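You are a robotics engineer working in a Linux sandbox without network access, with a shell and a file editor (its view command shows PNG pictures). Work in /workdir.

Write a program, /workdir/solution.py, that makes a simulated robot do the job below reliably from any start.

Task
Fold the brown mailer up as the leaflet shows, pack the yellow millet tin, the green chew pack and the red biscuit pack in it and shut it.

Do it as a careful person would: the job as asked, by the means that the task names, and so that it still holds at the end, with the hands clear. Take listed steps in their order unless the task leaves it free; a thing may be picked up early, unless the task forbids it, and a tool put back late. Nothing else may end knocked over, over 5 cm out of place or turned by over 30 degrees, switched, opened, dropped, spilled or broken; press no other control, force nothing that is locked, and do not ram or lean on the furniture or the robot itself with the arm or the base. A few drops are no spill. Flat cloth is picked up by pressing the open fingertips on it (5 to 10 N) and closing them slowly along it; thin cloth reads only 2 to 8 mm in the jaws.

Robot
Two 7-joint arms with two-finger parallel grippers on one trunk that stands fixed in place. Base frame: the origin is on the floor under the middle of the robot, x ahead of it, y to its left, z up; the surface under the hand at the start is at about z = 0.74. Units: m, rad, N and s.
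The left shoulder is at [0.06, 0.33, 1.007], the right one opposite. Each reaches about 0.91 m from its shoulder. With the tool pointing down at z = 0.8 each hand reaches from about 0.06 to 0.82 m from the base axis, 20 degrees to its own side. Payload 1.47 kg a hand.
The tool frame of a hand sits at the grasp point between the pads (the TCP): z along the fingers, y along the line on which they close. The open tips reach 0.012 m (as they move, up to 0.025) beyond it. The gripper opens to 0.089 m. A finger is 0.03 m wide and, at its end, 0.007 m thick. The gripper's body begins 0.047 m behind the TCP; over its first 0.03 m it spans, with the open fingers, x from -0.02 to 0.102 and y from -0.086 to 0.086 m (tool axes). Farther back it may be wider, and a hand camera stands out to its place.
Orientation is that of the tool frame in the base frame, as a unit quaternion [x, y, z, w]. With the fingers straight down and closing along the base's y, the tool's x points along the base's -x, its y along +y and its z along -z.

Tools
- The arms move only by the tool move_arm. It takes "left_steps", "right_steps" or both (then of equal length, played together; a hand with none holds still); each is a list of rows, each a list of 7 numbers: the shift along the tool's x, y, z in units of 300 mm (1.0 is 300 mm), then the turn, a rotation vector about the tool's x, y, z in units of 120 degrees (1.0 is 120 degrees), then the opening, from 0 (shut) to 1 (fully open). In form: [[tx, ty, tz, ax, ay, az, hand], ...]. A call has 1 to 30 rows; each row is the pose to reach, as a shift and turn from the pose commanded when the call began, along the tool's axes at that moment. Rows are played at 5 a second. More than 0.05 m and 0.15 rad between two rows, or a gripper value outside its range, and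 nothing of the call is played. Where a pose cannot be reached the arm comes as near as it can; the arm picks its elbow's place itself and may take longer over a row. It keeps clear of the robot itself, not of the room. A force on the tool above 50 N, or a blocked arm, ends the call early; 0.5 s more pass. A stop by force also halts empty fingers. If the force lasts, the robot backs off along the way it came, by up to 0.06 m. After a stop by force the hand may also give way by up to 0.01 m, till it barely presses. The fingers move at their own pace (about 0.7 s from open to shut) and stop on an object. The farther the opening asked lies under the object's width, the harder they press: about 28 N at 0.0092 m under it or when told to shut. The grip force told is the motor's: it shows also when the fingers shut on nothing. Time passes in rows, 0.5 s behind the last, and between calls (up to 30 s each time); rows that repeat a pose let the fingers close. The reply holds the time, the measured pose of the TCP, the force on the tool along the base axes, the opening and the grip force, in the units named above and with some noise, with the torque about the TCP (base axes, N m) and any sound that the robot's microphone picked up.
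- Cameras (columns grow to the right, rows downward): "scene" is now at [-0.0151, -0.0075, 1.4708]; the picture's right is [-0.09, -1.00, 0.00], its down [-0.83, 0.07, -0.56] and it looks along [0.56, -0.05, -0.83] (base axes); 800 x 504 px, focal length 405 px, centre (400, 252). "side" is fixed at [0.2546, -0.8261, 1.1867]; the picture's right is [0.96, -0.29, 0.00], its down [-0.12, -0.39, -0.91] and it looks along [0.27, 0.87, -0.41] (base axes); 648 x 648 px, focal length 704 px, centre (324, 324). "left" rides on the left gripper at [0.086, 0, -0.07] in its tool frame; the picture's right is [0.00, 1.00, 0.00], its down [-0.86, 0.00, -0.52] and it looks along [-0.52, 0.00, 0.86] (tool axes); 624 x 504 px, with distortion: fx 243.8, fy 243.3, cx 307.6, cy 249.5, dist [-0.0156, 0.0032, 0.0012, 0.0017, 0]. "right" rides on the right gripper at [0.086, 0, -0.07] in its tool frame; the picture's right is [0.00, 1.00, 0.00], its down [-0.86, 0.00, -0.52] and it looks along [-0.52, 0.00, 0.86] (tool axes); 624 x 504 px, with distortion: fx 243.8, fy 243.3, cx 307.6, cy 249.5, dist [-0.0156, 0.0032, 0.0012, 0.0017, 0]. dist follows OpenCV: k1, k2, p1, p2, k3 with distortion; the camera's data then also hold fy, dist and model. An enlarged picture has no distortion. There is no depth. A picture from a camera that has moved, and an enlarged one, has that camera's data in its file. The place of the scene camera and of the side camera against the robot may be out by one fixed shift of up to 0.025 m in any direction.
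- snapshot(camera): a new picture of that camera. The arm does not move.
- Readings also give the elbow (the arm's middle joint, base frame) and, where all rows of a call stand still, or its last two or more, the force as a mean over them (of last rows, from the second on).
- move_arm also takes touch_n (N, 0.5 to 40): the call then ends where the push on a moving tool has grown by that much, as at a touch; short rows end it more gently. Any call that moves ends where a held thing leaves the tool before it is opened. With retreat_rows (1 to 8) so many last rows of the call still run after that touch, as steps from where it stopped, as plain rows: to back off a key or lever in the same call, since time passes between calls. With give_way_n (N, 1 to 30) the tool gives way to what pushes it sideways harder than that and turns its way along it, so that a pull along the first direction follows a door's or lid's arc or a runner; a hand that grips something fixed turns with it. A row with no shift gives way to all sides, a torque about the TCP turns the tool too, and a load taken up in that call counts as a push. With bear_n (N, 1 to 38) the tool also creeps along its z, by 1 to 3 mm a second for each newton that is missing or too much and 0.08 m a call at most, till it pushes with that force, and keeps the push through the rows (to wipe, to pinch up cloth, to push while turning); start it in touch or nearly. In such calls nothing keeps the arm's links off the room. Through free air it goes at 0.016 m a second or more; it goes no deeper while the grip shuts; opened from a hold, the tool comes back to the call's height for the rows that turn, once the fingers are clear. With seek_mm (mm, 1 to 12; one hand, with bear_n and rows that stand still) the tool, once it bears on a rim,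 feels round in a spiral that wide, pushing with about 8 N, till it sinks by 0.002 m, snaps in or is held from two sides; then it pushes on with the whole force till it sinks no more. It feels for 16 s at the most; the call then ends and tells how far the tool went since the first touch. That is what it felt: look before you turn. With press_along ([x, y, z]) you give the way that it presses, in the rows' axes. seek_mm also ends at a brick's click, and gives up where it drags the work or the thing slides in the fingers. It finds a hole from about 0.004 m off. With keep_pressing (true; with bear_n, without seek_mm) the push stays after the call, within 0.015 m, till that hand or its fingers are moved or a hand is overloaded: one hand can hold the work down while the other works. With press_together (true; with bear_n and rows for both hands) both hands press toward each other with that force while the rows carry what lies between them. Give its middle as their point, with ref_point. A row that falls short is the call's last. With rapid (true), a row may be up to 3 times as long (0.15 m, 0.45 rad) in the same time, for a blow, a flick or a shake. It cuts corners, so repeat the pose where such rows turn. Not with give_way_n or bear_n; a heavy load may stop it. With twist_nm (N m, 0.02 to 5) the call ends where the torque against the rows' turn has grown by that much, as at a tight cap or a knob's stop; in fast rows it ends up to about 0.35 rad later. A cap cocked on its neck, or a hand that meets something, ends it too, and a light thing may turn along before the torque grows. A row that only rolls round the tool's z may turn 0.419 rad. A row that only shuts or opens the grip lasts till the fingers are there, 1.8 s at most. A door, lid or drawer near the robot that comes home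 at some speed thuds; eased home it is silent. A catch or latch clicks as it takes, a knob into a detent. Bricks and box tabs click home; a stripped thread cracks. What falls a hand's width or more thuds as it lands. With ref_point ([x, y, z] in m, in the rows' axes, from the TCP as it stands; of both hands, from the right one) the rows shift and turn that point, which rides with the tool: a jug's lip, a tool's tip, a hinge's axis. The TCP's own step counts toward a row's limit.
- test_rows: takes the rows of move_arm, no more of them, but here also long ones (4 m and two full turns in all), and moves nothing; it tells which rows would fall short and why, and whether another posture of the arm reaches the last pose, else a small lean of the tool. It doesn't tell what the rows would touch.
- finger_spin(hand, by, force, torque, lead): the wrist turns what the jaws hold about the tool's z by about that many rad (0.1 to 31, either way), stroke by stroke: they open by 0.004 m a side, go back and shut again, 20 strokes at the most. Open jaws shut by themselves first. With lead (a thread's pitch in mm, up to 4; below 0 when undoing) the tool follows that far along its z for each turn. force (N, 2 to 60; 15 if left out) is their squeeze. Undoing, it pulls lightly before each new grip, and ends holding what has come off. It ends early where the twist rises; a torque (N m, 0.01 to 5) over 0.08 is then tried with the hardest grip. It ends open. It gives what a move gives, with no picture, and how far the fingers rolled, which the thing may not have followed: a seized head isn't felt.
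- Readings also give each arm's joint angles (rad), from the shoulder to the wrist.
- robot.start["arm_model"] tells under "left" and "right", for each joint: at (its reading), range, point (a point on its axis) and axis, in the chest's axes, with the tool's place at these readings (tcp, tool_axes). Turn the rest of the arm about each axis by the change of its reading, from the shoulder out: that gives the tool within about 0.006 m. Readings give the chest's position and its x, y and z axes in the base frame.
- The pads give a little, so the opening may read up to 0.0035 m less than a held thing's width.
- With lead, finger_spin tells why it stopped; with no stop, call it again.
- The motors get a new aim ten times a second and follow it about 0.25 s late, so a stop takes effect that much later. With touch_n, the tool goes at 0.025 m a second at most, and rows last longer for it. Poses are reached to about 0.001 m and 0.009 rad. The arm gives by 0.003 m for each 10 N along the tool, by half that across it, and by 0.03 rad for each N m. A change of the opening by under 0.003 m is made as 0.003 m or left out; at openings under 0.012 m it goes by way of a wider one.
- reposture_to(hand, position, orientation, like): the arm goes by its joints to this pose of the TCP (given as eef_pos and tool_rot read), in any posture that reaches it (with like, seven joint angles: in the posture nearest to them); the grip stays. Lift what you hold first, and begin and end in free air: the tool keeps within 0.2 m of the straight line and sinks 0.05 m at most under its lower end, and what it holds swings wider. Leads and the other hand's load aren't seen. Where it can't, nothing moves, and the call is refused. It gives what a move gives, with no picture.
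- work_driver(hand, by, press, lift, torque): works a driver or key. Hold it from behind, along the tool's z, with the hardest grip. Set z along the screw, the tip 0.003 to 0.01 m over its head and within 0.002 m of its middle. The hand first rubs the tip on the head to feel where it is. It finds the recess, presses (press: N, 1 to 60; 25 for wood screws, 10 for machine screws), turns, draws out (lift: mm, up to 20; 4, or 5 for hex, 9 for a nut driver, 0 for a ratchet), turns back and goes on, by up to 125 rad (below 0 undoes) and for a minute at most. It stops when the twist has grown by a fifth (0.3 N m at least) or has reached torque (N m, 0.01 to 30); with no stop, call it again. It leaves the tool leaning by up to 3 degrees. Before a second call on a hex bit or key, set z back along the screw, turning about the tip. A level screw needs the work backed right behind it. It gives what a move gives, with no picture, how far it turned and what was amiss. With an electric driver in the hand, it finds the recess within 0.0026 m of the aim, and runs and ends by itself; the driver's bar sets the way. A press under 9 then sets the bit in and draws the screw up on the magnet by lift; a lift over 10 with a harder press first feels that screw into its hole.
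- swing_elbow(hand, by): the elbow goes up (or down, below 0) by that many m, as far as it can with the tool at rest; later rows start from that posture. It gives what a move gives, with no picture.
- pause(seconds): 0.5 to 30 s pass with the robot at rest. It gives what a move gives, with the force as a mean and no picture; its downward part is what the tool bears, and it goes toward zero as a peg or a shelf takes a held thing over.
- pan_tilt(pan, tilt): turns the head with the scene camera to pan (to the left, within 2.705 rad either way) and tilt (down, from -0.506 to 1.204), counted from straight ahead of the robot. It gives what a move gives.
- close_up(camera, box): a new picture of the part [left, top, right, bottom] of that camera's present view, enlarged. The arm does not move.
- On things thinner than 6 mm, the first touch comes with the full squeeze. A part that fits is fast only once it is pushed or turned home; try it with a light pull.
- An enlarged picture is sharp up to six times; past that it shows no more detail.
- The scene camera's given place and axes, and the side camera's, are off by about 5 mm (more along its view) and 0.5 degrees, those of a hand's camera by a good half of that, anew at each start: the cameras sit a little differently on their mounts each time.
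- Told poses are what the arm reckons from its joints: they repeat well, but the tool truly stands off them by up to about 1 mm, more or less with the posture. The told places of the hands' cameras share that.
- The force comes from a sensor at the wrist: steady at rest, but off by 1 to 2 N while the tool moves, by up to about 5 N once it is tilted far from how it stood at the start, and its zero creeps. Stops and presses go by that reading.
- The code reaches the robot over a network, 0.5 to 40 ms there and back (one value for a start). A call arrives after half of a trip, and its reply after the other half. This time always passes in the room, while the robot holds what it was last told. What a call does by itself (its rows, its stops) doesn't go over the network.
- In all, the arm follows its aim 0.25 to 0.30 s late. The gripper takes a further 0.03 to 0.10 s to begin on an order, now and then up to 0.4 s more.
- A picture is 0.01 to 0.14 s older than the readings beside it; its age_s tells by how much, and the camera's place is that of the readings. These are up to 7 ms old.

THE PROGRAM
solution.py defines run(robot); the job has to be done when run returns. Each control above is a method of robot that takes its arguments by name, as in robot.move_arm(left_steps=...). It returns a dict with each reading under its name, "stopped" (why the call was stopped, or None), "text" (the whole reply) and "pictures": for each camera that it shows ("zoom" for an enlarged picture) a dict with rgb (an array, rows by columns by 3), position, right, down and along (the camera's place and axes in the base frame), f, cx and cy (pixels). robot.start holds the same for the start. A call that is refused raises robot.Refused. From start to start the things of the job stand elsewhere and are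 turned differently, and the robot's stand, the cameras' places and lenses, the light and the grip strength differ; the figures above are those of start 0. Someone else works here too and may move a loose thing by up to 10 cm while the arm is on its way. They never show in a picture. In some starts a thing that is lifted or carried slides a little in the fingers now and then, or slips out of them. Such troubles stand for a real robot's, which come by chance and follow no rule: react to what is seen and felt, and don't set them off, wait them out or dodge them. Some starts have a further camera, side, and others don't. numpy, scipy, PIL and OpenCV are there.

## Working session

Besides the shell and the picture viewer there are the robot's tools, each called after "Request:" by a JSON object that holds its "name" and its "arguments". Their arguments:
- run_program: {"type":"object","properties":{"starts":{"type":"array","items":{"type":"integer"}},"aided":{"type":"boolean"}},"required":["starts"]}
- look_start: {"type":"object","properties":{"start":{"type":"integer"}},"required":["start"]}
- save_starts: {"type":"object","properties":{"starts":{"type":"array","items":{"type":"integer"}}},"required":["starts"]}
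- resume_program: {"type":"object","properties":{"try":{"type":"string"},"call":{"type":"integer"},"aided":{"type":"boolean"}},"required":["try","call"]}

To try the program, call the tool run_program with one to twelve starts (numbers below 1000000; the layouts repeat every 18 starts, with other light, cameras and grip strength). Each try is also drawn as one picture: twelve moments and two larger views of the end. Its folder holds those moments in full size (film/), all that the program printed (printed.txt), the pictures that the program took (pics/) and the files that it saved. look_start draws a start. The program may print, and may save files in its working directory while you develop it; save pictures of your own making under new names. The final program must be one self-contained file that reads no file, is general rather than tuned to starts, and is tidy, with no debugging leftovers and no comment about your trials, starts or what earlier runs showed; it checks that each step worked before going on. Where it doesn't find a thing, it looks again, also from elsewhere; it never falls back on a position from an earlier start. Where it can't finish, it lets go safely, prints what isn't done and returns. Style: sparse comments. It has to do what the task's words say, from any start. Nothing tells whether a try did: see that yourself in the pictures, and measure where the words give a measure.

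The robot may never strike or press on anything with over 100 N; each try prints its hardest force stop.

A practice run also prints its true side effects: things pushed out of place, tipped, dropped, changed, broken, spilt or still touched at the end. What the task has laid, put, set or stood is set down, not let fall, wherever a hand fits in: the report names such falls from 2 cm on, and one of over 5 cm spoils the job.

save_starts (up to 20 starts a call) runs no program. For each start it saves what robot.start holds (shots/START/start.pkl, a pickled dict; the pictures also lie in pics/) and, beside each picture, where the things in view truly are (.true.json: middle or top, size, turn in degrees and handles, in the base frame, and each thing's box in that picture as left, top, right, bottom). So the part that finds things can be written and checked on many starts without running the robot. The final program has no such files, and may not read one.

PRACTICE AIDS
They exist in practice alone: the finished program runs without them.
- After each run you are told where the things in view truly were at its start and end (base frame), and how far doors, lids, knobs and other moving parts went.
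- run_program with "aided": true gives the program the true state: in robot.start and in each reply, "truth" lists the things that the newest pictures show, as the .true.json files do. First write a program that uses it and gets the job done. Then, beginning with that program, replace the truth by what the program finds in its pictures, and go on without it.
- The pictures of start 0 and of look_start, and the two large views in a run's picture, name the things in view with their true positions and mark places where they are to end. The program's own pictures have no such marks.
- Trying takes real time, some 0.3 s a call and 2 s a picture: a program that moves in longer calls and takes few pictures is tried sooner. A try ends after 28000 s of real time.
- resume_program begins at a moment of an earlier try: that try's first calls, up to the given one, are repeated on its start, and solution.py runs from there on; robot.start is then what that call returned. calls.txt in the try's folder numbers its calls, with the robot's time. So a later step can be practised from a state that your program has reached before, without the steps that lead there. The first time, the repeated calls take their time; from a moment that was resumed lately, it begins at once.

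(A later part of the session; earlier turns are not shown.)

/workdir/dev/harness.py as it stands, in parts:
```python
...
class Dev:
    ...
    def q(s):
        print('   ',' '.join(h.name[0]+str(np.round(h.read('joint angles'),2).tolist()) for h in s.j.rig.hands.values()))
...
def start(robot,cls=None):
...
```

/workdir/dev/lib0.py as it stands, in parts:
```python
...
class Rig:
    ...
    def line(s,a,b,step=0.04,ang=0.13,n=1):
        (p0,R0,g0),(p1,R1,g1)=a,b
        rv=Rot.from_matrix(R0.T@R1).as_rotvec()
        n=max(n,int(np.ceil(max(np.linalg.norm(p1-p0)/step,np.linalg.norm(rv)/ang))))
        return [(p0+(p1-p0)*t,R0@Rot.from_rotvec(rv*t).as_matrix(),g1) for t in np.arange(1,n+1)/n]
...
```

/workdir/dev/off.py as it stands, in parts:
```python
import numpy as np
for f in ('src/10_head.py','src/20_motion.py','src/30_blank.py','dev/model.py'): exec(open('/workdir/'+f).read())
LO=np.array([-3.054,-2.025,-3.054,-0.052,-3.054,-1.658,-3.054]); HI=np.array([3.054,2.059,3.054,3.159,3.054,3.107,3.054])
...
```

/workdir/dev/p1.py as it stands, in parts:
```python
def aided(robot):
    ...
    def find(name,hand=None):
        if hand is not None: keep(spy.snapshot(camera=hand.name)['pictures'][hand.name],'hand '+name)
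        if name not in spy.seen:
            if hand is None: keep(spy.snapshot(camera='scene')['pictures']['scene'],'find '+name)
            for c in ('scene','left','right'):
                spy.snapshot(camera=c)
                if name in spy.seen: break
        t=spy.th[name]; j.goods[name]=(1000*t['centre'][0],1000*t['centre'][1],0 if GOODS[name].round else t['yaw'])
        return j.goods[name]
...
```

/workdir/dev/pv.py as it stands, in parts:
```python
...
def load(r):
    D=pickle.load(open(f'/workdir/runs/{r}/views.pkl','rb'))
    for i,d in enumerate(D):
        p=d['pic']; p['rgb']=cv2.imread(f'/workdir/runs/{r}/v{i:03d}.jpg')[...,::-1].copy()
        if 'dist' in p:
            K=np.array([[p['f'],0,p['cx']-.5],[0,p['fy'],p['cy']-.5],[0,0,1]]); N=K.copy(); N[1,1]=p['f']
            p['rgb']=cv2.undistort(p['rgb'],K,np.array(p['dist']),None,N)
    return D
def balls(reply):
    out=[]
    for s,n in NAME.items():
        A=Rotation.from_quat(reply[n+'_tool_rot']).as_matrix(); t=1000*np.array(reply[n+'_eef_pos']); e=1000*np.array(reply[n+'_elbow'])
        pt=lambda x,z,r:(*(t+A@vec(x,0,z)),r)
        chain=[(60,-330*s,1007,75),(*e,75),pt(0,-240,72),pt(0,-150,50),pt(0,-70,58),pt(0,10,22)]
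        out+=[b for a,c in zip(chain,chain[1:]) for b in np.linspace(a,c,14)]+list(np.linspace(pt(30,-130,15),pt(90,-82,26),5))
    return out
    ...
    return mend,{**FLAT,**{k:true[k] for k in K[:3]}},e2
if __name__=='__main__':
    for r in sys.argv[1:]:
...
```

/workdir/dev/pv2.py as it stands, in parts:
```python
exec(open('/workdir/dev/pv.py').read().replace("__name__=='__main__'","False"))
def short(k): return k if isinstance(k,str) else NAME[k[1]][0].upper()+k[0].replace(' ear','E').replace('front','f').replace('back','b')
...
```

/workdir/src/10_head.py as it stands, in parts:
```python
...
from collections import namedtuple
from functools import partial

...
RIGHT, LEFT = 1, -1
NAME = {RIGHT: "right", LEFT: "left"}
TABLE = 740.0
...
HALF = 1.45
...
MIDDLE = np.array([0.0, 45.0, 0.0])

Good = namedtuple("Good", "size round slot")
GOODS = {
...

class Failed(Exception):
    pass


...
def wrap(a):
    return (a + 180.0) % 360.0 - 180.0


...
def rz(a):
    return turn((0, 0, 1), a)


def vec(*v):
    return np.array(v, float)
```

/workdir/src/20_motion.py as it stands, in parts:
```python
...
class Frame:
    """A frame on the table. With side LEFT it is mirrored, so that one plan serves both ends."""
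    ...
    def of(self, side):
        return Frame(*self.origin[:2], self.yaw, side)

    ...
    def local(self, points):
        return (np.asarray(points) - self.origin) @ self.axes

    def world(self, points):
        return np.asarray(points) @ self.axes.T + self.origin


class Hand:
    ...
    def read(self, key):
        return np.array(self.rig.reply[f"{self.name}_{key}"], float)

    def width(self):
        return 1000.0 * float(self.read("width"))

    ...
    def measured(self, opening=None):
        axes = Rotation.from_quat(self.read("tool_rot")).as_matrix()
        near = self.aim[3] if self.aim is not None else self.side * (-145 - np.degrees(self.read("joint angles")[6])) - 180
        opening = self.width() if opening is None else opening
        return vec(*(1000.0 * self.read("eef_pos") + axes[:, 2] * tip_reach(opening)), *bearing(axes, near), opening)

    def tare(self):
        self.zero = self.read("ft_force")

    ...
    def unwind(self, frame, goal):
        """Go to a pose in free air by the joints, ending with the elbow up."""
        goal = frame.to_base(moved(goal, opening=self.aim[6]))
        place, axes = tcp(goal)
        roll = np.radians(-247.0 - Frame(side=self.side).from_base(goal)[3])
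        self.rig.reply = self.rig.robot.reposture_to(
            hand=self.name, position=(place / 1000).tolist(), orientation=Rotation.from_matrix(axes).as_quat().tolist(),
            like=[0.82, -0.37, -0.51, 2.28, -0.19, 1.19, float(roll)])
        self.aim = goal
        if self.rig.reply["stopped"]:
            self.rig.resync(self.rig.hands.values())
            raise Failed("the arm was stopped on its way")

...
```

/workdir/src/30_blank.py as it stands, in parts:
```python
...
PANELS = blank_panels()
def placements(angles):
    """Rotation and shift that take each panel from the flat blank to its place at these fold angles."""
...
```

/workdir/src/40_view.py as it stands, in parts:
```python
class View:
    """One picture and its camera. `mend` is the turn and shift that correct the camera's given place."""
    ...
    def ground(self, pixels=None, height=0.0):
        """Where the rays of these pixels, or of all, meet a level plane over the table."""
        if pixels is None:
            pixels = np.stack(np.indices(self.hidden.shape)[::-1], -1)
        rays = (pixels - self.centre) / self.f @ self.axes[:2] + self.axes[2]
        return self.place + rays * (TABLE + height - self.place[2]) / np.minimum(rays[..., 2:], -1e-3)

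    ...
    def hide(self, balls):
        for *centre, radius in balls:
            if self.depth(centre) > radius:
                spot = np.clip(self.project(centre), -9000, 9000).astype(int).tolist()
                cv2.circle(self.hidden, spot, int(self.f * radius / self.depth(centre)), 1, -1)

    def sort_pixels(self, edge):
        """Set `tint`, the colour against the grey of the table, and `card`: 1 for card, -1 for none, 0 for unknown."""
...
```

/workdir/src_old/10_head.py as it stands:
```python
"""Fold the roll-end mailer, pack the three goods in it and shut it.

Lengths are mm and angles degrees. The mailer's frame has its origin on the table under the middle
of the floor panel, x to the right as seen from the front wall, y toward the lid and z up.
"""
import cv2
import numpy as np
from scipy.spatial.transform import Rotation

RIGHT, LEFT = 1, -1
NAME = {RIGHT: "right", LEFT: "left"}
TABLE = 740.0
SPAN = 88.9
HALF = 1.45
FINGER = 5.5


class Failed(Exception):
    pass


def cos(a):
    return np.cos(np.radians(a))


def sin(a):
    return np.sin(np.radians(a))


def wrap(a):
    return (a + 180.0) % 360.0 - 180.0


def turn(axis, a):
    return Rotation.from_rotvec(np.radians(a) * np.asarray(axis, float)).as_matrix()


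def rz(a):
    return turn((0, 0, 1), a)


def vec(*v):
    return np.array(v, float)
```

View /tmp/a.png

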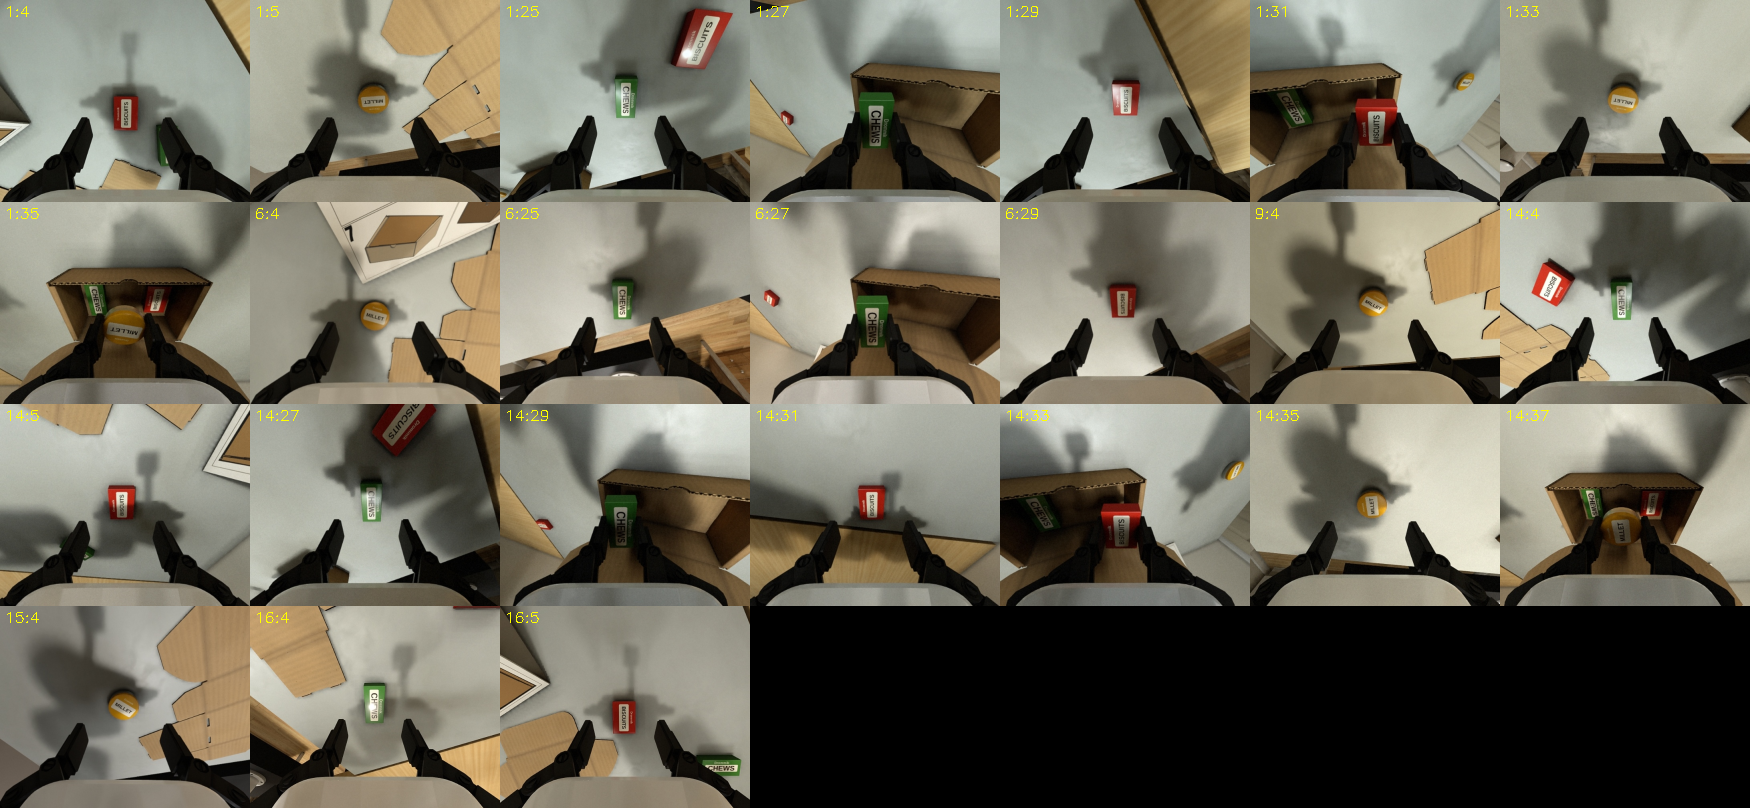

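```bash
cd /workdir && cat > /tmp/c.py <<'E'
exec(open('/workdir/dev/pv.py').read().replace("__name__=='__main__'","False"))
import json
EDGES={0:300,1:350,2:400,3:350,4:350,5:400,6:300,7:350,8:350,9:300,10:300,11:250,12:350,13:300,14:300,15:250,16:400,17:300}
P=[]
def add(v):
    x,y,_=np.moveaxis(v.ground(),-1,0); m=(x>v.e+10)&(abs(y)<600)&(x<v.e+480)&(v.tint.mean(2)>-2.2)
    t=v.tint[m]; P.append(np.c_[t[:,0]-t[:,1],t[:,1]-t[:,2]])
for k in range(18):
    S=pickle.load(open(f'shots/{k}/start.pkl','rb')); v=View(S['pictures']['scene']); v.hide(balls(S)); v.e=EDGES[k]+20; v.sort_pixels(v.e); add(v)
n=len(P)
for r in ('048_start1','048_start6','048_start9','048_start14','048_start15','048_start16'):
    for d in load(r):
        if d['tag'].startswith(('hand','held')):
            v=View(d['pic']); v.e=d['edge']; v.sort_pixels(v.e); add(v)
ims=[]
for Q in (np.vstack(P[:n]),np.vstack(P[n:])):
    H=np.histogram2d(Q[:,1],Q[:,0],bins=(200,200),range=((-1,3),(-1.5,2.5)))[0]; im=cv2.applyColorMap((np.log1p(H)/np.log1p(H.max())*255).astype('u1'),cv2.COLORMAP_JET)[::-1]
    im=cv2.resize(im,(800,800),interpolation=cv2.INTER_NEAREST)
    for a in np.arange(-1.5,2.6,.5): cv2.line(im,(int((a+1.5)*200),0),(int((a+1.5)*200),800),(128,128,128)); cv2.putText(im,f'{a}',(int((a+1.5)*200)+2,790),0,.5,(255,255,255))
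    for a in np.arange(-1,3.1,.5): cv2.line(im,(0,int(800-(a+1)*200)),(800,int(800-(a+1)*200)),(128,128,128)); cv2.putText(im,f'{a}',(2,int(800-(a+1)*200)-2),0,.5,(255,255,255))
    ims.append(im)
cv2.imwrite('/tmp/a.png',np.hstack(ims))
E
python3 /tmp/c.py
```

```text
(no output)
```

View /tmp/a.png

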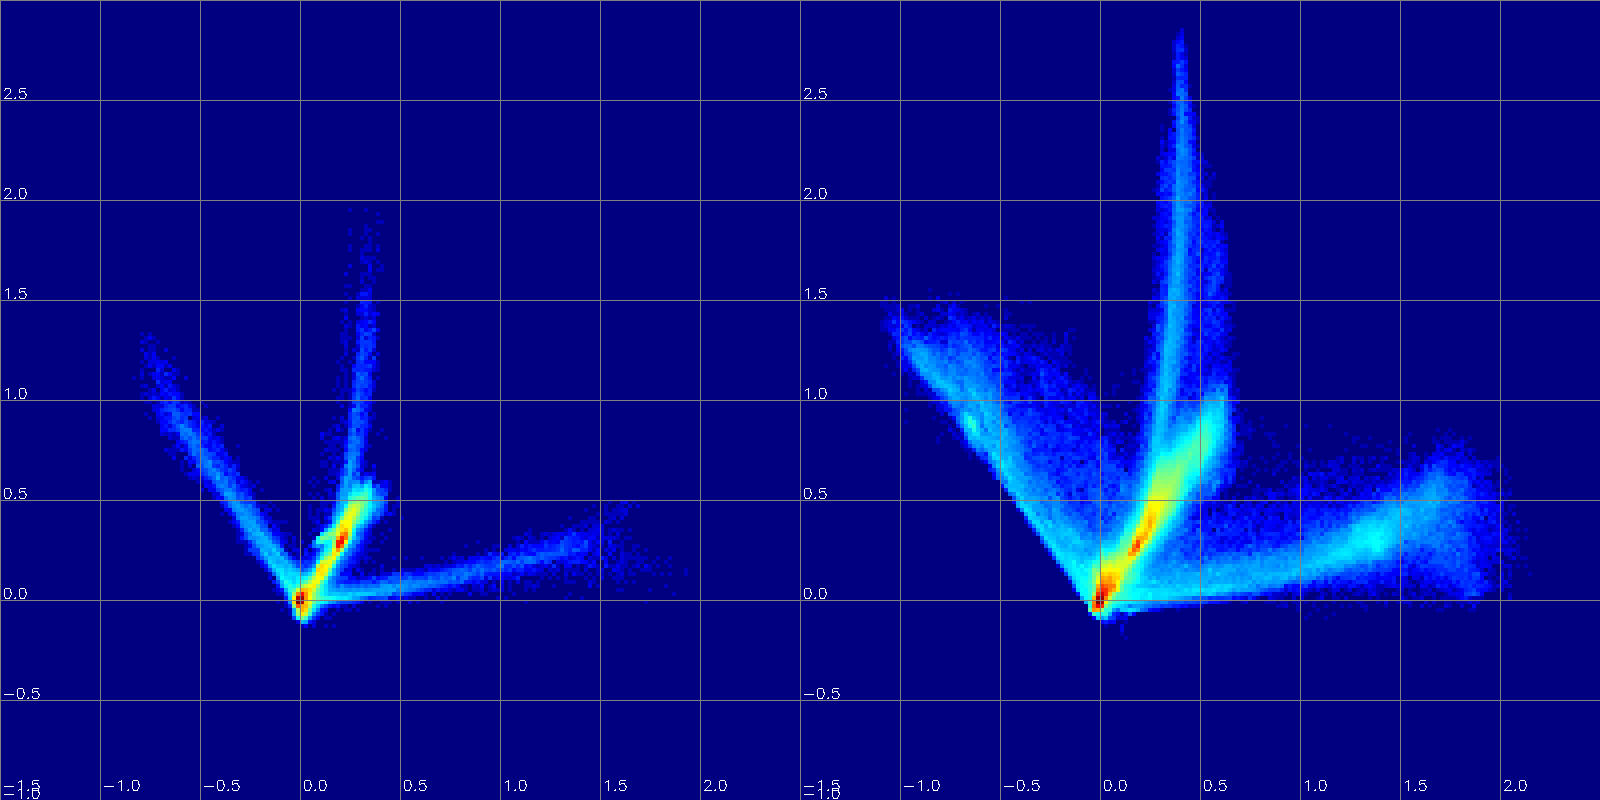

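```bash
cd /workdir && python3 - <<'E'
import re
p='src/10_head.py'; s=open(p).read()
s=s[:s.index('Good = namedtuple')]+'''# A colour is told by two log ratios against the grey table: red to green and green to blue.
Good = namedtuple("Good", "size round slot colour")
GOODS = {
    "green chew pack": Good((75, 34, 17), False, 59, lambda rg, gb: (rg < -0.1) & (gb > 0.12)),
    "red biscuit pack": Good((60, 42, 17), False, -55, lambda rg, gb: rg > 0.25 + 0.8 * abs(gb)),
    "yellow millet tin": Good((51, 51, 17), True, 4, lambda rg, gb: (rg > 0.15) & (gb > 0.45 + 1.3 * rg)),
}
'''+s[s.index('\n\nclass Failed'):]
open(p,'w').write(s)

p='src/20_motion.py'; s=open(p).read()
s=s.replace('''    def tare(self):
''','''    def balls(self):
        """Spheres, as x, y, z and radius, that cover the arm."""
        tip, elbow = 1000.0 * self.read("eef_pos"), 1000.0 * self.read("elbow")
        x, _, z = Rotation.from_quat(self.read("tool_rot")).as_matrix().T
        inward = np.cross(z, np.cross(elbow - tip, z))
        wrist = tip - 247 * z + 76 * inward / np.linalg.norm(inward)
        arm = [(60, -330 * self.side, 1007, 80), (*elbow, 75), (*wrist, 72), (*(tip - 250 * z), 62),
               (*(tip - 150 * z), 50), (*(tip - 70 * z), 58), (*(tip + 10 * z), 22)]
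        camera = (*(tip + 30 * x - 130 * z), 15), (*(tip + 90 * x - 82 * z), 26)
        return np.vstack([np.linspace(a, b, 14) for a, b in [*zip(arm, arm[1:]), camera]])

    def tare(self):
''')
open(p,'w').write(s)
E
cat > src/40_view.py <<'E'


class View:
    """One picture and its camera. `mend` is the turn and shift that correct the camera's given place."""

    def __init__(self, picture, mend=(np.eye(3), 0.0)):
        self.rgb = picture["rgb"]
        self.place = mend[0] @ (1000.0 * vec(*picture["position"])) + mend[1]
        self.axes = np.array([picture[k] for k in ("right", "down", "along")]) @ mend[0].T
        self.f, self.centre = picture["f"], vec(picture["cx"], picture["cy"]) - 0.5
        self.hidden = np.zeros(self.rgb.shape[:2], np.uint8)
        self.tint = self.card = self.slope = None

    def depth(self, points):
        return (points - self.place) @ self.axes[2]

    def project(self, points):
        v = (points - self.place) @ self.axes.T
        return self.centre + self.f * v[..., :2] / np.maximum(v[..., 2:], 1.0)

    def ground(self, pixels=None, height=0.0):
        """Where the rays of these pixels, or of all, meet a level plane over the table."""
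        if pixels is None:
            pixels = np.stack(np.indices(self.hidden.shape)[::-1], -1)
        rays = (pixels - self.centre) / self.f @ self.axes[:2] + self.axes[2]
        return self.place + rays * (TABLE + height - self.place[2]) / np.minimum(rays[..., 2:], -1e-3)

    def sample(self, image, points):
        u, v = np.moveaxis(self.project(points).astype(np.float32), -1, 0)
        return cv2.remap(image, u, v, cv2.INTER_LINEAR)

    def patch(self, image, xs, ys):
        """An image of this view laid out on a grid on the table."""
        x, y = np.meshgrid(xs, ys, indexing="ij")
        return self.sample(image, np.dstack([x, y, np.full(x.shape, TABLE)]))

    def hide(self, balls):
        for *centre, radius in balls:
            if self.depth(centre) > radius:
                spot = np.clip(self.project(centre), -9000, 9000).astype(int).tolist()
                cv2.circle(self.hidden, spot, int(self.f * radius / self.depth(centre)), 1, -1)

    def table_edge(self):
        """The near edge of the table, where the picture steps up in blue."""
        xs = np.arange(180.0, 480.0)
        blue = self.patch(self.rgb[..., 2].astype(np.float32), xs, np.arange(-450, 450, 4))
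        return xs[5 + np.median(blue[4:] - blue[:-4], axis=1).argmax()]

    def sort_pixels(self, edge):
        """Set `tint`, the log colour against the grey of the table; `card`, which is 1 for card, -1 for
        none and 0 for unknown; and `slope`, the gradient of the brightness within the card."""
        log = np.log(cv2.GaussianBlur(self.rgb.astype(np.float32), (0, 0), 1.0) + 4.0)
        x, y, _ = np.moveaxis(self.ground(), -1, 0)
        light, warmth = log.mean(2), log[..., 0] - log[..., 2]
        known = (self.hidden == 0) & (x > edge) & (abs(y) < 520)
        table = known & (x < edge + 450) & (light > np.percentile(light, 30))
        if table.sum() < 2000:
            raise Failed("the table is not in view")
        table &= abs(warmth - np.percentile(warmth[table], 20)) < 0.1
        self.tint = log - np.median(log[table], axis=0)
        brown = np.clip((self.tint[..., 0] - self.tint[..., 2] - 0.33) / 0.2, -1, 1)
        self.card = brown * (known & (self.tint.mean(2) > -1.9))
        within = cv2.erode((known & (self.card >= 0)).astype(np.uint8), np.ones((9, 9)))
        self.slope = np.dstack(np.gradient(light)[::-1]) * within[..., None]

    def spot(self, good, edge, base=0.0):
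        """The middle and the direction of the long side of one of the goods, or None if it is not seen."""
        red, green, blue = np.moveaxis(self.tint, -1, 0)
        mask = (good.colour(red - green, green - blue) & (green > -3.0)).astype(np.uint8)
        found = []
        for contour in cv2.findContours(mask, cv2.RETR_EXTERNAL, cv2.CHAIN_APPROX_SIMPLE)[0]:
            pixels = contour[:, 0].astype(float)
            found.append((cv2.contourArea(contour), self.ground(pixels, base + good.size[2] / 2).mean(0), pixels))
        found = sorted((f for f in found if f[0] > 2 and edge - 10 < f[1][0] < edge + 620 and abs(f[1][1]) < 640),
                       key=lambda f: -f[0])
        for _, middle, _ in found[:3]:
            pixels = np.vstack([p for _, m, p in found if np.linalg.norm(m - middle) < 0.7 * good.size[0]])
            low, high = (cv2.convexHull(self.ground(pixels, base + h)[:, :2].astype(np.float32)) for h in (0, good.size[2]))
            area, footprint = cv2.intersectConvexConvex(low, high)
            if 0.25 < area / (good.size[0] * good.size[1]) < 1.7:
                (x, y), (a, b), yaw = cv2.minAreaRect(footprint)
                return x, y, 0.0 if good.round else yaw + 90.0 * (b > a)
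        return None


class Match:
    """How well the mailer in some state fits a view. A state has x, y, yaw, the fold angles and `near`,
    by which the camera is nearer than given."""

    PLACE = ("x", "y", "yaw")
    STEP = {"yaw": 0.4, "near": 3.0}
    SLABS = {name: np.array([(x, y, z) for z in (0, 2 * HALF) for x, y in p[3]]) for name, p in PANELS.items()}

    def __init__(self, view, before):
        self.view, self.before = view, before
        self.ray = self.frame(before).world(MIDDLE) - view.place
        self.pixel = np.linalg.norm(self.ray) / view.f
        self.ray /= np.linalg.norm(self.ray)

    @staticmethod
    def frame(state):
        return Frame(state["x"], state["y"], state["yaw"])

    def outlines(self, state):
        frame, nearer = self.frame(state), state.get("near", 0.0) * self.ray
        return {name: self.view.project(frame.world(self.SLABS[name] @ rot.T + shift) - nearer)
                for name, (rot, shift) in placements(state).items()}

    def shape(self, outlines):
        mask = np.zeros_like(self.view.hidden)
        for outline in outlines.values():
            cv2.fillConvexPoly(mask, cv2.convexHull(np.clip(16 * outline, -2e5, 2e5).astype(np.int32)), 1, shift=4)
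        return mask

    def rim(self, outline):
        """The length of a panel's outline, less its hinge, along which the picture has an edge."""
        corner = (outline[:len(outline) // 2] + outline[len(outline) // 2:]) / 2
        side = np.diff(corner, axis=0)
        u, v = (corner[:-1] + np.linspace(0.03, 0.97, 24)[:, None, None] * side).astype(np.float32).T
        slope = cv2.remap(self.view.slope, u, v, cv2.INTER_LINEAR)
        across = np.abs(slope[..., 0] * side[:, 1:] - slope[..., 1] * side[:, :1])
        return np.minimum(EDGE_GAIN * across, self.pixel * np.linalg.norm(side, axis=1)[:, None]).mean(1).sum()

    def score(self, state, hinges=()):
        """Card covered less table covered, in square mm. Edges of these panels add to it and changes cost a little."""
        outlines = self.outlines(state)
        mask = self.shape(outlines)
        total = cv2.mean(self.view.card, mask)[0] * cv2.countNonZero(mask) * self.pixel ** 2
        return total + sum(RIM * self.rim(outlines[h]) - COST * abs(state[h] - self.before[h]) for h in hinges)

    def best(self, states, hinges=()):
        return max(states, key=lambda s: self.score(s, hinges))

    def climb(self, state, keys, strides):
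        hinges = [k for k in keys if k in PANELS]
        top = self.score(state, hinges)
        for stride in strides:
            better = True
            while better:
                better = False
                for key, sign in product(keys, (1, -1)):
                    trial = {**state, key: state.get(key, 0.0) + sign * stride * self.STEP.get(key, 1.0)}
                    score = self.score(trial, hinges)
                    if score > top + 1:
                        state, top, better = trial, score, True
        return state

    def refine(self, state, hinges):
        for strides in ((16, 8, 4), (4, 2, 1), (1, 0.5, 0.25)):
            for hinge in hinges:
                state = self.best([state] + [{**state, hinge: a} for a in range(0, 99, 3)], [hinge])
            state = self.climb(state, self.PLACE, strides)
        return state

    def guesses(self, edge):
        """Rough places of the mailer, for when it is not where it was."""
        points = self.view.ground(np.argwhere(self.view.card > 0)[:, ::-1], 10)
        points = points[points[:, 0] < edge + 520]
        if len(points) < 200:
            return []
        middle = np.average(points, 0, self.view.depth(points) ** 3)
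        reach = 180 if self.before["back"] < 20 else 50
        states = [{**self.before, "yaw": yaw, **dict(zip("xy", middle - rz(yaw) @ MIDDLE))}
                  for yaw in self.before["yaw"] + np.arange(-reach, reach, 10)]
        return [self.climb(state, self.PLACE, (32, 16, 8)) for state in sorted(states, key=self.score)[-4:]]

    def agreement(self, state):
        """The lesser of the share of card under the shape and the share of table round it."""
        mask = self.shape(self.outlines(state))
        size = int(30 / self.pixel)
        inside, ring = self.view.card[mask > 0], self.view.card[cv2.dilate(mask, np.ones((size, size))) > mask]
        if (inside > 0).sum() * self.pixel ** 2 < 9000:
            return 0.0
        return min((inside > 0).sum() / (inside != 0).sum(), (ring < 0).sum() / max((ring != 0).sum(), 1))

    def fit(self, hinges, edge):
        state = self.refine(self.before, hinges)
        if self.agreement(state) < 0.92:
            starts = [self.climb(self.before, self.PLACE, (16, 8)), *self.guesses(edge)]
            state = self.best([state] + [self.refine(start, hinges) for start in starts], hinges)
        return state


EDGE_GAIN, RIM, COST = 10.0, 4.0, 1.5
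E
sed -i 's/^from functools import partial/from functools import partial\nfrom itertools import product/' src/10_head.py
python3 - <<'E'
exec(open('/workdir/src/10_head.py').read()); exec(open('/workdir/src/30_blank.py').read())
for k,v in PANELS.items(): print(k,v[1],v[3][0],v[3][-1])
E
```

```text
floor (0, 0) (98.3, -56.3) (-98.3, -56.3)
front (0, -56.3) (96.3, -56.3) (-96.3, -56.3)
back (0, 56.3) (96.3, 56.3) (-96.3, 56.3)
lid (0, 122.8) (88, 122.8) (-88, 122.8)
flap (0, 232) (83, 232) (-83, 232)
('front ear', 1) (95, 0) (95, -59.5) (95, -120)
('back ear', 1) (95, 0) (95, 59.5) (95, 120)
('wing', 1) (87.4, 0) (87.4, 124.5) (87.4, 226)
('outer', 1) (98.3, 0) (98.3, -57.8) (98.3, 57.8)
('top', 1) (164.4, 0) (164.4, -54.3) (164.4, 54.3)
('inner', 1) (171, 0) (171, -54.3) (171, 54.3)
('front ear', -1) (-95, 0) (-95, -59.5) (-95, -120)
('back ear', -1) (-95, 0) (-95, 59.5) (-95, 120)
('wing', -1) (-87.4, 0) (-87.4, 124.5) (-87.4, 226)
('outer', -1) (-98.3, 0) (-98.3, -57.8) (-98.3, 57.8)
('top', -1) (-164.4, 0) (-164.4, -54.3) (-164.4, 54.3)
('inner', -1) (-171, 0) (-171, -54.3) (-171, 54.3)
```

```bash
cd /workdir && cat > dev/pv.py <<'E'
import sys,pickle,time,numpy as np,cv2,glob
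for f in ('10_head','20_motion','30_blank','40_view'): exec(open(f'/workdir/src/{f}.py').read())
np.set_printoptions(precision=1,suppress=True,linewidth=200)
def load(r):
    D=pickle.load(open(f'/workdir/runs/{r}/views.pkl','rb'))
    for i,d in enumerate(D):
        p=d['pic']; p['rgb']=cv2.imread(f'/workdir/runs/{r}/v{i:03d}.jpg')[...,::-1].copy()
        if 'dist' in p:
            K=np.array([[p['f'],0,p['cx']-.5],[0,p['fy'],p['cy']-.5],[0,0,1]]); N=K.copy(); N[1,1]=p['f']
            p['rgb']=cv2.undistort(p['rgb'],K,np.array(p['dist']),None,N)
    return D
class _Rig: pass
def hands(reply):
    r=_Rig(); r.reply=reply; return [Hand(r,s) for s in NAME]
def balls(reply): return np.vstack([h.balls() for h in hands(reply)])
def draw(m,st,path=None):
    im=m.view.rgb.copy(); im[m.view.card==0]//=2
    for o in m.outlines(st).values(): cv2.polylines(im,[(16*(o[:len(o)//2]+o[len(o)//2:])/2).astype(np.int32)],True,(0,255,255),1,cv2.LINE_AA,4)
    if path: cv2.imwrite(path,im[...,::-1])
    return im[...,::-1]
def short(k): return k if isinstance(k,str) else NAME[k[1]][0].upper()+k[0].replace(' ear','E').replace('front','f').replace('back','b')
FLAT={**dict.fromkeys(PANELS,0.0)}
K=('x','y','yaw','near')
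def mended(mend,seen,true,nearer=0):
    R=rz(true.yaw-seen.yaw); return R@mend[0],R@(mend[1]+nearer-seen.origin)+true.origin
def calibrate(D):
    d=D[0]; v=View(d['pic']); edge=v.table_edge(); v.hide(balls(d['reply'])); v.sort_pixels(edge)
    st={**FLAT,'x':edge+200,'y':0,'yaw':-90}; M=Match(v,st); st=M.fit((),edge)
    d=D[1]; v=View(d['pic']); v.hide(balls(d['reply'])); v.sort_pixels(edge); M=Match(v,st); st=M.climb(st,K,(8,4,2,1,.5,.25))
    hs=[]
    for d in D[2:4]:
        h=View(d['pic']); h.sort_pixels(edge+20); H=Match(h,st); hs.append(H.climb({**st,'near':0.},K,(16,8,4,2,1,.5,.25)))
    true={**FLAT,**{k:np.mean([s[k] for s in hs]) for k in K[:3]}}
    mend=mended((np.eye(3),0.),Match.frame(st),Match.frame(true),st['near']*M.ray)
    B=View(D[0]['pic'],mend); edge=B.table_edge(); B.sort_pixels(edge); MB=Match(B,true)
    clutter=cv2.dilate((B.card>cv2.dilate(MB.shape(MB.outlines(true)),np.ones((9,9)))).astype(np.float32),np.ones((5,5)))
    return mend,true,edge,B,clutter
E
cat > dev/pv2.py <<'E'
exec(open('/workdir/dev/pv.py').read())
def loose(tag,after,st,n):
    s=LEFT if 'left' in tag else RIGHT
    if 'raising the front' in tag: return ['front']*after
    if 'raising the back' in tag: return ['back']*after
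    if 'creasing' in tag:
        if after: st['front']=80
        return ['front','back'] if after else ['back']
    if 'ears' in tag:
        if not after: st['front']=90; return ['back']
        st['front ear',s]=st['back ear',s]=84
        return ['front','back',('front ear',s),('back ear',s)]
    if 'rolling' in tag:
        if not after: st['front']=st['back']=86; st['front ear',-s]=st['back ear',-s]=90; return []
        st['front']=st['back']=89
        for k in ('outer','top','inner','front ear','back ear'): st[k,s]=90
        return []
    if 'wing' in tag and after:
        st['wing',s]=88
        if s==LEFT: st['flap']=50
        return [('wing',s),'lid']+['flap']*(s==LEFT)
    if 'shut' in tag and after: st['lid']=st['flap']=90; return ['lid','flap']
    return []
if __name__=='__main__':
  for r in sys.argv[1:]:
    D=load(r); mend,st,edge,B,clutter=calibrate(D); print(r,edge,D[0]['edge'])
    L=[i for i,d in enumerate(D) if i>=4 and not d['tag'].startswith(('hand','held','find'))]
    for i,nx in zip(L,L[1:]+[0]):
        d=D[i]; t=time.time(); v=View(d['pic'],mend); v.hide(balls(d['reply'])); v.hidden|=B.sample(clutter,v.ground())>0.5; v.sort_pixels(edge)
        T=np.array(d['frame']); st=dict(st)
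        hs=loose(d['tag'],D[nx]['tag']!=d['tag'],st,0)
        if 'ears' in d['tag'] and st['front']==90: st.update(x=T[0]+2,y=T[1]+2,yaw=T[2])
        M=Match(v,st); st=M.fit(hs,edge)
        e=Frame(*T).local(Match.frame(st).origin)[:2]; an=''
        for h in hands(d['reply']):
            p=h.measured(); S=Match.frame(st); q=S.of(h.side).local(p[:3])
            if q[2]<45 and 1.5<h.width()<12:
                yaw=S.yaw+((p[3]-S.yaw+45)%90-45); F=Frame(*S.origin[:2],yaw,h.side); q=F.local(p[:3])
                off=vec(0,q[1]+56.3,0) if q[1]<-40 else vec(q[0]-95,0,0)
                F=Frame(*F.world(off)[:2],yaw); mend=mended(mend,S,F); st.update(x=F.origin[0],y=F.origin[1],yaw=F.yaw); an=f'-> {Frame(*T).local(F.origin)[:2]} {wrap(yaw-T[2]):.1f}'
                break
        A=' '.join(f"{short(k)}={st[k]:.0f}/{a:.0f}" for k,a in d['ang'].items() if k in d['fresh'] and abs(st[k]-a)>(3 if k in hs else 7))
        print(f"{i:2d} {d['tag'][:20]:20s} {e} {wrap((S.yaw if an else st['yaw'])-T[2]):4.1f} {an} {M.agreement(st):.2f} {time.time()-t:.1f}s",A)
        draw(M,st,f'/tmp/f_{r}_{i}.png')
E
python3 dev/pv2.py 048_start1 048_start14 048_start6
```

```text
048_start1 350.0 348
 6 making room          [1.6 0.2] -0.6  0.98 0.1s 
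 7 raising the front wa [1.6 0.2] -0.6  0.98 0.1s 
 8 raising the front wa [0.6 0.6] -0.4  0.97 0.2s 
 9 raising the front wa [0.7 1.2] -0.4  0.96 0.2s 
10 raising the front wa [-0.4  0.7] -0.4  0.97 0.1s 
11 raising the front wa [-0.2 -0.2] -0.3  0.93 0.2s 
12 raising the back wal [ 1.8 -1.8]  0.1  0.81 0.7s 
13 raising the back wal [ 2.7 -0.7]  0.2  0.83 1.2s 
14 creasing the long wa [ 1.  -0.2] -0.4  0.94 0.2s 
15 creasing the long wa [1.5 0.4] -0.4  0.93 0.2s 
16 creasing the long wa [1.6 1. ] -0.7  0.98 0.3s 
17 folding the right ea [0.5 1.5] -0.7 -> [0.5 0.1] -0.1 0.83 1.2s 
18 folding the right ea [ 1.  -0.6]  0.0  0.96 0.5s 
19 folding the left ear [1.8 0.2]  0.2 -> [ 1.7 -0.8] -0.2 0.96 0.3s 
20 folding the left ear [ 0.3 -1. ]  0.0  0.97 0.5s 
21 rolling the left wal [2.4 0.2] -0.2 -> [1.1 0.2] 0.1 0.91 0.7s 
22 rolling the left wal [0.2 3.2] -0.9  0.89 0.7s RbE=90/83
23 rolling the right wa [ 0.4 -0.9] -0.0 -> [-0.7 -0.9] -0.1 0.97 0.2s 
24 rolling the right wa [-0.7  0.9] -0.3  0.95 0.1s 
26 packing the green ch [-0.1 -0.9] -0.5  0.97 0.1s 
28 packing the green ch [-0.4  0.9] -0.1  0.95 0.2s 
30 packing the red bisc [-0.4 -0.4] -0.7  0.95 0.2s 
32 packing the red bisc [-1.   1.4] -0.3  0.95 0.2s 
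34 packing the yellow m [-1.1 -1. ]  0.5  0.93 0.1s 
36 packing the yellow m [-0.7  0.5]  0.0  0.95 0.1s 
37 folding the right wi [-0.5  0.4]  0.3 -> [-0.5 -0.2] 0.0 0.94 0.2s 
38 folding the right wi [-1.2  0.1] -1.0  0.94 0.3s 
39 folding the left win [-0.9 -0.7] -1.2 -> [-0.9 -0.6] -0.4 0.93 0.1s 
40 folding the left win [-0.4 -0.3]  0.8  0.93 0.4s flap=48/51
41 shutting the lid     [-0.7 -0.3]  0.4  0.92 0.1s 
42 shutting the lid     [-0.9 -2.2]  0.5  0.98 0.3s 
048_start14 298.0 298
 6 making room          [ 2.2 -1.4]  0.2  0.97 0.1s 
 7 raising the front wa [ 2.2 -1.4]  0.2  0.97 0.1s 
 8 raising the front wa [ 1.3 -3.9] -0.2  0.96 0.2s 
 9 raising the front wa [ 2.4 -2.6] -0.3  0.96 0.2s 
10 raising the front wa [ 2.3 -0.8] -0.2  0.95 0.2s 
11 raising the front wa [3.5 0. ] -0.2  0.92 0.6s 
12 raising the front wa [ 2.7 -0.5] -0.1  0.95 0.1s 
13 raising the front wa [ 2.4 -1.5] -0.1  0.95 0.2s 
14 raising the back wal [ 4.5 -0.7] -0.1  0.87 0.9s 
15 raising the back wal [4.  0.8] -0.6  0.88 1.1s 
16 creasing the long wa [ 4.4 -1.3] -0.4  0.94 0.2s 
17 creasing the long wa [ 4.2 -0.6] -0.3  0.96 0.2s 
18 creasing the long wa [ 4.7 -1. ] -0.2  0.98 0.3s 
19 folding the right ea [4.1 1.4] -0.3 -> [4.1 0.2] 0.1 0.84 1.1s 
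20 folding the right ea [ 4.3 -2.3] -0.1  0.96 0.5s 
21 folding the left ear [ 2.  -0.3]  0.0 -> [ 2.  -0.3] 0.0 0.98 0.2s back=60/65
22 folding the left ear [ 4.1 -1.5]  0.4  0.96 0.5s 
23 rolling the left wal [6.  0.7]  0.3 -> [0.  0.6] 0.3 0.92 0.6s 
24 rolling the left wal [-1.9  3. ] -0.7  0.92 0.1s 
25 rolling the right wa [-1.3  0.5]  0.0 -> [0.7 0.5] -0.3 0.98 0.1s 
26 rolling the right wa [0.4 1.6] -0.2  0.95 0.1s 
28 packing the green ch [-0.1  0.8] -0.7  0.96 0.1s 
30 packing the green ch [0.4 1.6] -0.1  0.95 0.1s 
32 packing the red bisc [-0.1  0.5] -0.8  0.97 0.1s 
34 packing the red bisc [0.4 1.6] -0.1  0.95 0.1s 
36 packing the yellow m [0.4 0.8]  0.7  0.94 0.1s 
38 packing the yellow m [0.4 1.6] -0.1  0.95 0.1s 
39 folding the right wi [0.1 0.9]  0.6 -> [0.1 0.1] 0.1 0.95 0.1s 
40 folding the right wi [-0.4  0.6] -1.0  0.95 0.3s 
41 folding the left win [-0.6  0.1] -1.9 -> [-0.6 -0.2] -0.0 0.95 0.1s 
42 folding the left win [ 0.1 -0.1]  0.9  0.92 2.1s flap=48/51
43 shutting the lid     [0.2 0.4]  0.9  0.91 0.6s 
44 shutting the lid     [-0.2 -0.9]  1.4  0.98 0.3s 
048_start6 296.0 298
 5 making room          [ 0.8 -0.2]  0.4  0.98 0.1s 
 6 raising the front wa [ 0.8 -0.2]  0.4  0.98 0.1s 
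 7 raising the front wa [-1.2 -2. ]  0.1  0.96 0.2s 
 8 raising the front wa [-2.6 -2.2]  0.2  0.96 0.1s 
 9 raising the front wa [-2.2 -2.4]  0.0  0.96 0.1s 
10 raising the front wa [-3.5 -2.6]  0.2  0.97 0.1s 
11 raising the front wa [-3.8 -2. ]  0.2  0.97 0.2s 
12 raising the back wal [-2.  -2.7]  0.2  0.86 0.6s 
13 raising the back wal [-1.4 -2.1]  0.5  0.87 1.0s 
14 creasing the long wa [-2.7 -1.4]  0.0  0.96 0.2s 
15 creasing the long wa [-3.  -2.1]  0.3  0.98 0.2s 
16 creasing the long wa [-3.3 -3.1] -0.0  0.98 0.3s 
17 folding the right ea [-3.3 -1.2]  0.2 -> [-3.3  0.7] -0.1 0.87 1.2s 
18 folding the right ea [-1.8 -0.6]  0.0  0.98 0.5s 
19 folding the left ear [-3.  -0.3] -0.3 -> [-3.  0.] -0.0 0.98 0.2s 
20 folding the left ear [-2.5 -0.1]  0.0  0.97 0.5s 
21 rolling the left wal [-1.6  1.5] -0.2 -> [0.1 1.5] -0.1 0.92 0.1s 
22 rolling the left wal [-0.9  4.5] -0.1  0.89 0.7s RbE=90/83
23 rolling the right wa [-1.7  0.6]  0.2 -> [0.2 0.6] -0.3 0.98 0.1s 
24 rolling the right wa [0.1 2.4] -0.3  0.95 0.1s 
26 packing the green ch [0.5 0.6] -0.5  0.97 0.1s 
28 packing the green ch [0.4 2.2] -0.3  0.96 0.1s 
```

```bash
cd /workdir && cat > /tmp/e.py <<'E'
exec(open('/workdir/dev/pv.py').read())
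for r in ('048_start6','048_start14','048_start16','048_start15','048_start9'):
    D=load(r); mend,st,edge,B,clutter=calibrate(D); print(r)
    for i,d in enumerate(D[:19]):
        if i in(0,2,3) or d['tag'].startswith(('hand','held','find')): continue
        v=View(d['pic'],mend); v.hide(balls(d['reply'])); v.hidden|=B.sample(clutter,v.ground())>0.5; v.sort_pixels(edge)
        T=np.array(d['frame']); st={**FLAT,**d['ang'],'x':T[0],'y':T[1],'yaw':T[2]}
        M=Match(v,st); s=M.climb(st,K,(4,2,1,.5,.25)); s2=M.climb(st,K[:3],(4,2,1,.5,.25))
        print(i,T,vec(*[s.get(k,0)-st.get(k,0) for k in K]),vec(*[s2.get(k,0)-st.get(k,0) for k in K[:3]]),round(v.f),v.centre)
E
python3 /tmp/e.py
```

```text
048_start6
1 [ 512.3 -150.  -119. ] [-0.5 -0.2  0.5  0. ] [-0.5 -0.2  0.5] 829 [238.8 313.6]
5 [ 512.3 -150.  -118.9] [-0.8 -0.5  0.4 -0.8] [-0.8 -0.5  0.4] 829 [238.8 313.6]
6 [ 512.3 -150.  -118.9] [-0.5  0.   0.4 -1.5] [-0.8 -0.5  0.3] 829 [238.8 313.6]
7 [431.7 -28.6 -91.4] [-2.   1.   0.  -1.5] [-2.   1.   0.1] 787 [374.1 256.1]
8 [406.9  -6.  -90. ] [-2.2  2.5  0.2  3. ] [-2.5  2.5  0.2] 773 [395.  237.9]
9 [401.4  -1.3 -89.7] [-2.2  2.2  0.   3.8] [-2.5  2.   0. ] 769 [400.6 234.5]
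10 [401.4  -1.6 -89.7] [-2.8  3.5  0.2  0.8] [-2.8  3.5  0.2] 769 [400.6 234.5]
11 [403.8  -1.6 -88.7] [-2.5  3.8  0.3  2.2] [-2.5  3.8  0.4] 773 [400.6 235.6]
12 [404.2  -1.8 -88.7] [-3.   1.8  0.2 -0.8] [-3.   2.   0.2] 773 [400.6 235.6]
13 [402.6  -2.  -89.1] [-1.5  3.   0.   0.8] [-1.5  3.   0. ] 773 [400.6 235.6]
14 [402.7  -2.1 -89. ] [-2.8  2.8  0.   0. ] [-2.8  2.8  0. ] 773 [400.6 235.6]
15 [401.4  -1.8 -89.7] [-2.8  2.8  0.2 -1.5] [-3.   3.   0.2] 769 [400.6 234.5]
16 [408.7  -1.3 -87.7] [-2.5  3.2  0.1 -0.8] [-2.2  3.2  0. ] 773 [401.8 240.1]
17 [499.6   0.2 -89.8] [-2.   3.2  0.2  1.5] [-1.2  3.   0.2] 825 [401.9 309.7]
18 [503.4   9.  -86. ] [-1.5  2.   0.2  1.5] [-1.8  2.2  0.3] 825 [412.8 312.1]
048_start14
1 [541.  49. -20.] [ 1.5 -2.2  0.2  1.5] [ 1.5 -2.   0.2] 827 [491.8 313.9]
6 [541.1  49.  -20. ] [ 0.8 -2.   0.   0. ] [ 0.8 -2.   0. ] 827 [491.8 313.9]
7 [541.1  49.  -20. ] [ 1.5 -2.   0.2  0.8] [ 1.5 -2.   0.2] 827 [491.8 313.9]
8 [479.8 -26.  -18.4] [ 0.  -3.8 -0.2  1.5] [ 0.2 -3.8 -0.2] 796 [421.1 265.9]
9 [465.7 -28.6 -46.1] [-0.2 -4.  -0.2  3. ] [ 0.5 -3.2  0. ] 800 [406.7 272. ]
10 [422.6 -15.  -79.8] [ 0. -3.  0.  3.] [ 0.2 -2.2 -0.1] 781 [396.  249.1]
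11 [404.2  -3.7 -88.3] [ 0.  -3.5 -0.2  6.8] [ 0.2 -3.2 -0.2] 774 [399.5 235.2]
12 [404.2  -4.  -88.2] [-0.2 -2.5 -0.2  3. ] [-0.2 -2.5 -0.2] 774 [399.5 235.2]
13 [407.4  -4.  -86.8] [-1.8 -3.   0.   6. ] [-1.8 -2.8  0. ] 774 [400.7 237.5]
14 [407.6  -4.  -86.8] [-1.  -4.2  0.   4.5] [-1.5 -4.5  0. ] 774 [400.7 237.5]
15 [406.6  -4.  -87.3] [ 0.2 -3.8 -0.6  6. ] [-0.2 -5.  -0.1] 774 [399.5 237.5]
16 [406.7  -4.  -87.1] [-1.5 -4.  -0.4  4.5] [-1.8 -4.8 -0.2] 774 [399.5 237.5]
17 [405.6  -4.3 -87.6] [-0.2 -3.8 -0.4  6. ] [ 0.  -4.5 -0.1] 770 [399.5 236.4]
18 [411.1  -4.  -86.2] [ 0.5 -3.8 -0.3  3. ] [ 0.5 -4.2 -0.3] 777 [400.7 241. ]
048_start16
1 [ 572.    4. -102.] [ 0.5 -1.   0.4  0. ] [ 0.5 -1.   0.4] 864 [394.  360.3]
6 [ 572.5    4.  -102.1] [ 0.  -1.   0.4  0. ] [ 0.  -1.   0.4] 860 [394.  361.1]
7 [ 572.5    4.  -102.1] [ 0.  -1.   0.4  0. ] [ 0.  -1.   0.4] 860 [394.  361.1]
8 [511.9   1.4 -91.7] [-0.5 -0.5  0.3  3. ] [-0.5 -0.5  0.3] 828 [400.8 316.1]
9 [502.2  -0.1 -90.6] [-0.2 -0.5  0.4  3.8] [-0.5 -1.   0.4] 824 [399.5 309.3]
10 [502.8  -0.4 -90.6] [-0.8  0.   0.4  2.2] [-0.5  0.   0.4] 824 [399.5 309.3]
11 [505.2  -0.6 -89.6] [-1.  -0.3  0.4  3. ] [-1.  -0.5  0.4] 828 [399.5 310.9]
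12 [505.4  -0.6 -89.7] [-1.  -1.2  0.4  1.5] [-1.  -1.5  0.4] 828 [399.5 310.9]
048_start15
1 [422.8 -68.  -81. ] [ 0.  -0.2  0.8  0.8] [0.  0.  0.8] 780 [343.9 250.4]
5 [422.3 -68.  -80.6] [ 0.2 -0.5  0.4  0. ] [ 0.2 -0.5  0.4] 780 [343.9 250.4]
6 [422.3 -68.  -80.6] [ 0.2 -0.5  0.4  0. ] [ 0.2 -0.5  0.4] 780 [343.9 250.4]
7 [364.4 -14.4 -87.4] [-1.  -0.2  0.4  3.8] [-1.   0.   0.2] 748 [389.  206.5]
8 [352.7  -3.7 -89.1] [-0.8 -0.2  0.4  4.5] [-0.8  0.   0.4] 745 [397.4 197.4]
9 [352.8  -4.  -89.3] [-0.5  1.2  0.6  1.5] [-0.8  1.   0.6] 745 [396.4 197.4]
10 [355.6  -4.  -88. ] [-1.8  1.5  0.4  4.5] [-2.   1.5  0.5] 745 [397.4 199.4]
11 [355.6  -4.  -88. ] [-1.8  0.   0.4  3.8] [-1.5 -0.5  0.4] 745 [397.4 199.4]
12 [354.8  -4.2 -88.3] [-1.2  0.8  0.2  6. ] [-0.2  0.2  0.1] 745 [397.4 199.4]
13 [354.7  -4.3 -88.4] [-1.5  0.   0.4  3. ] [-1.5 -0.2  0.6] 745 [397.4 199.4]
14 [353.6  -4.3 -88.6] [-1.   0.2  0.2  3.8] [-1.2  0.   0.2] 745 [397.4 197.4]
15 [357.6  -4.1 -87.9] [-0.8 -0.2  0.6  2.2] [-1.   0.   0.6] 745 [397.4 201.5]
16 [488.6   0.  -90.2] [1.2 1.2 0.8 3. ] [1.  1.  0.8] 816 [399.5 300.5]
17 [491.9   6.  -86. ] [0.2 0.  0.1 6. ] [0.2 0.5 0. ] 819 [408.7 304.2]
048_start9
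1 [ 621.  -60. -253.] [-0.8  0.   0.5  0.8] [-0.2  0.5  0.6] 838 [330.7 326.5]
5 [ 621.   -60.5 -252.9] [-0.5  0.5  0.4 -1.5] [-0.8  0.5  0.4] 838 [329.4 326.5]
6 [ 621.   -60.5 -252.9] [-0.8  0.2  0.4  0. ] [-0.8  0.2  0.4] 838 [329.4 326.5]
7 [ 542.2    1.  -252.6] [-1.8  1.  -0.1  0.8] [-1.8  1.  -0.1] 791 [386.7 266.6]
8 [ 525.7   37.1 -218.2] [-1.5  0.5  0.   6. ] [-2.  0.  0.] 795 [398.3 267.8]
9 [ 518.9   49.1 -193.4] [-0.5  0.5  0.2  7.5] [-1.5  0.   0.2] 799 [400.7 276.1]
10 [ 512.9   51.9 -173.7] [-0.2  1.   0.1  6. ] [0.  1.2 0. ] 806 [401.9 285.8]
11 [ 487.6   46.2 -173.6] [-1.   1.   0.   1.5] [-1.  1.  0.] 795 [397.2 265.5]
12 [ 476.4   40.7 -149.4] [-2.   1.5  0.   1.5] [-1.8  1.2  0. ] 799 [397.2 271.4]
```

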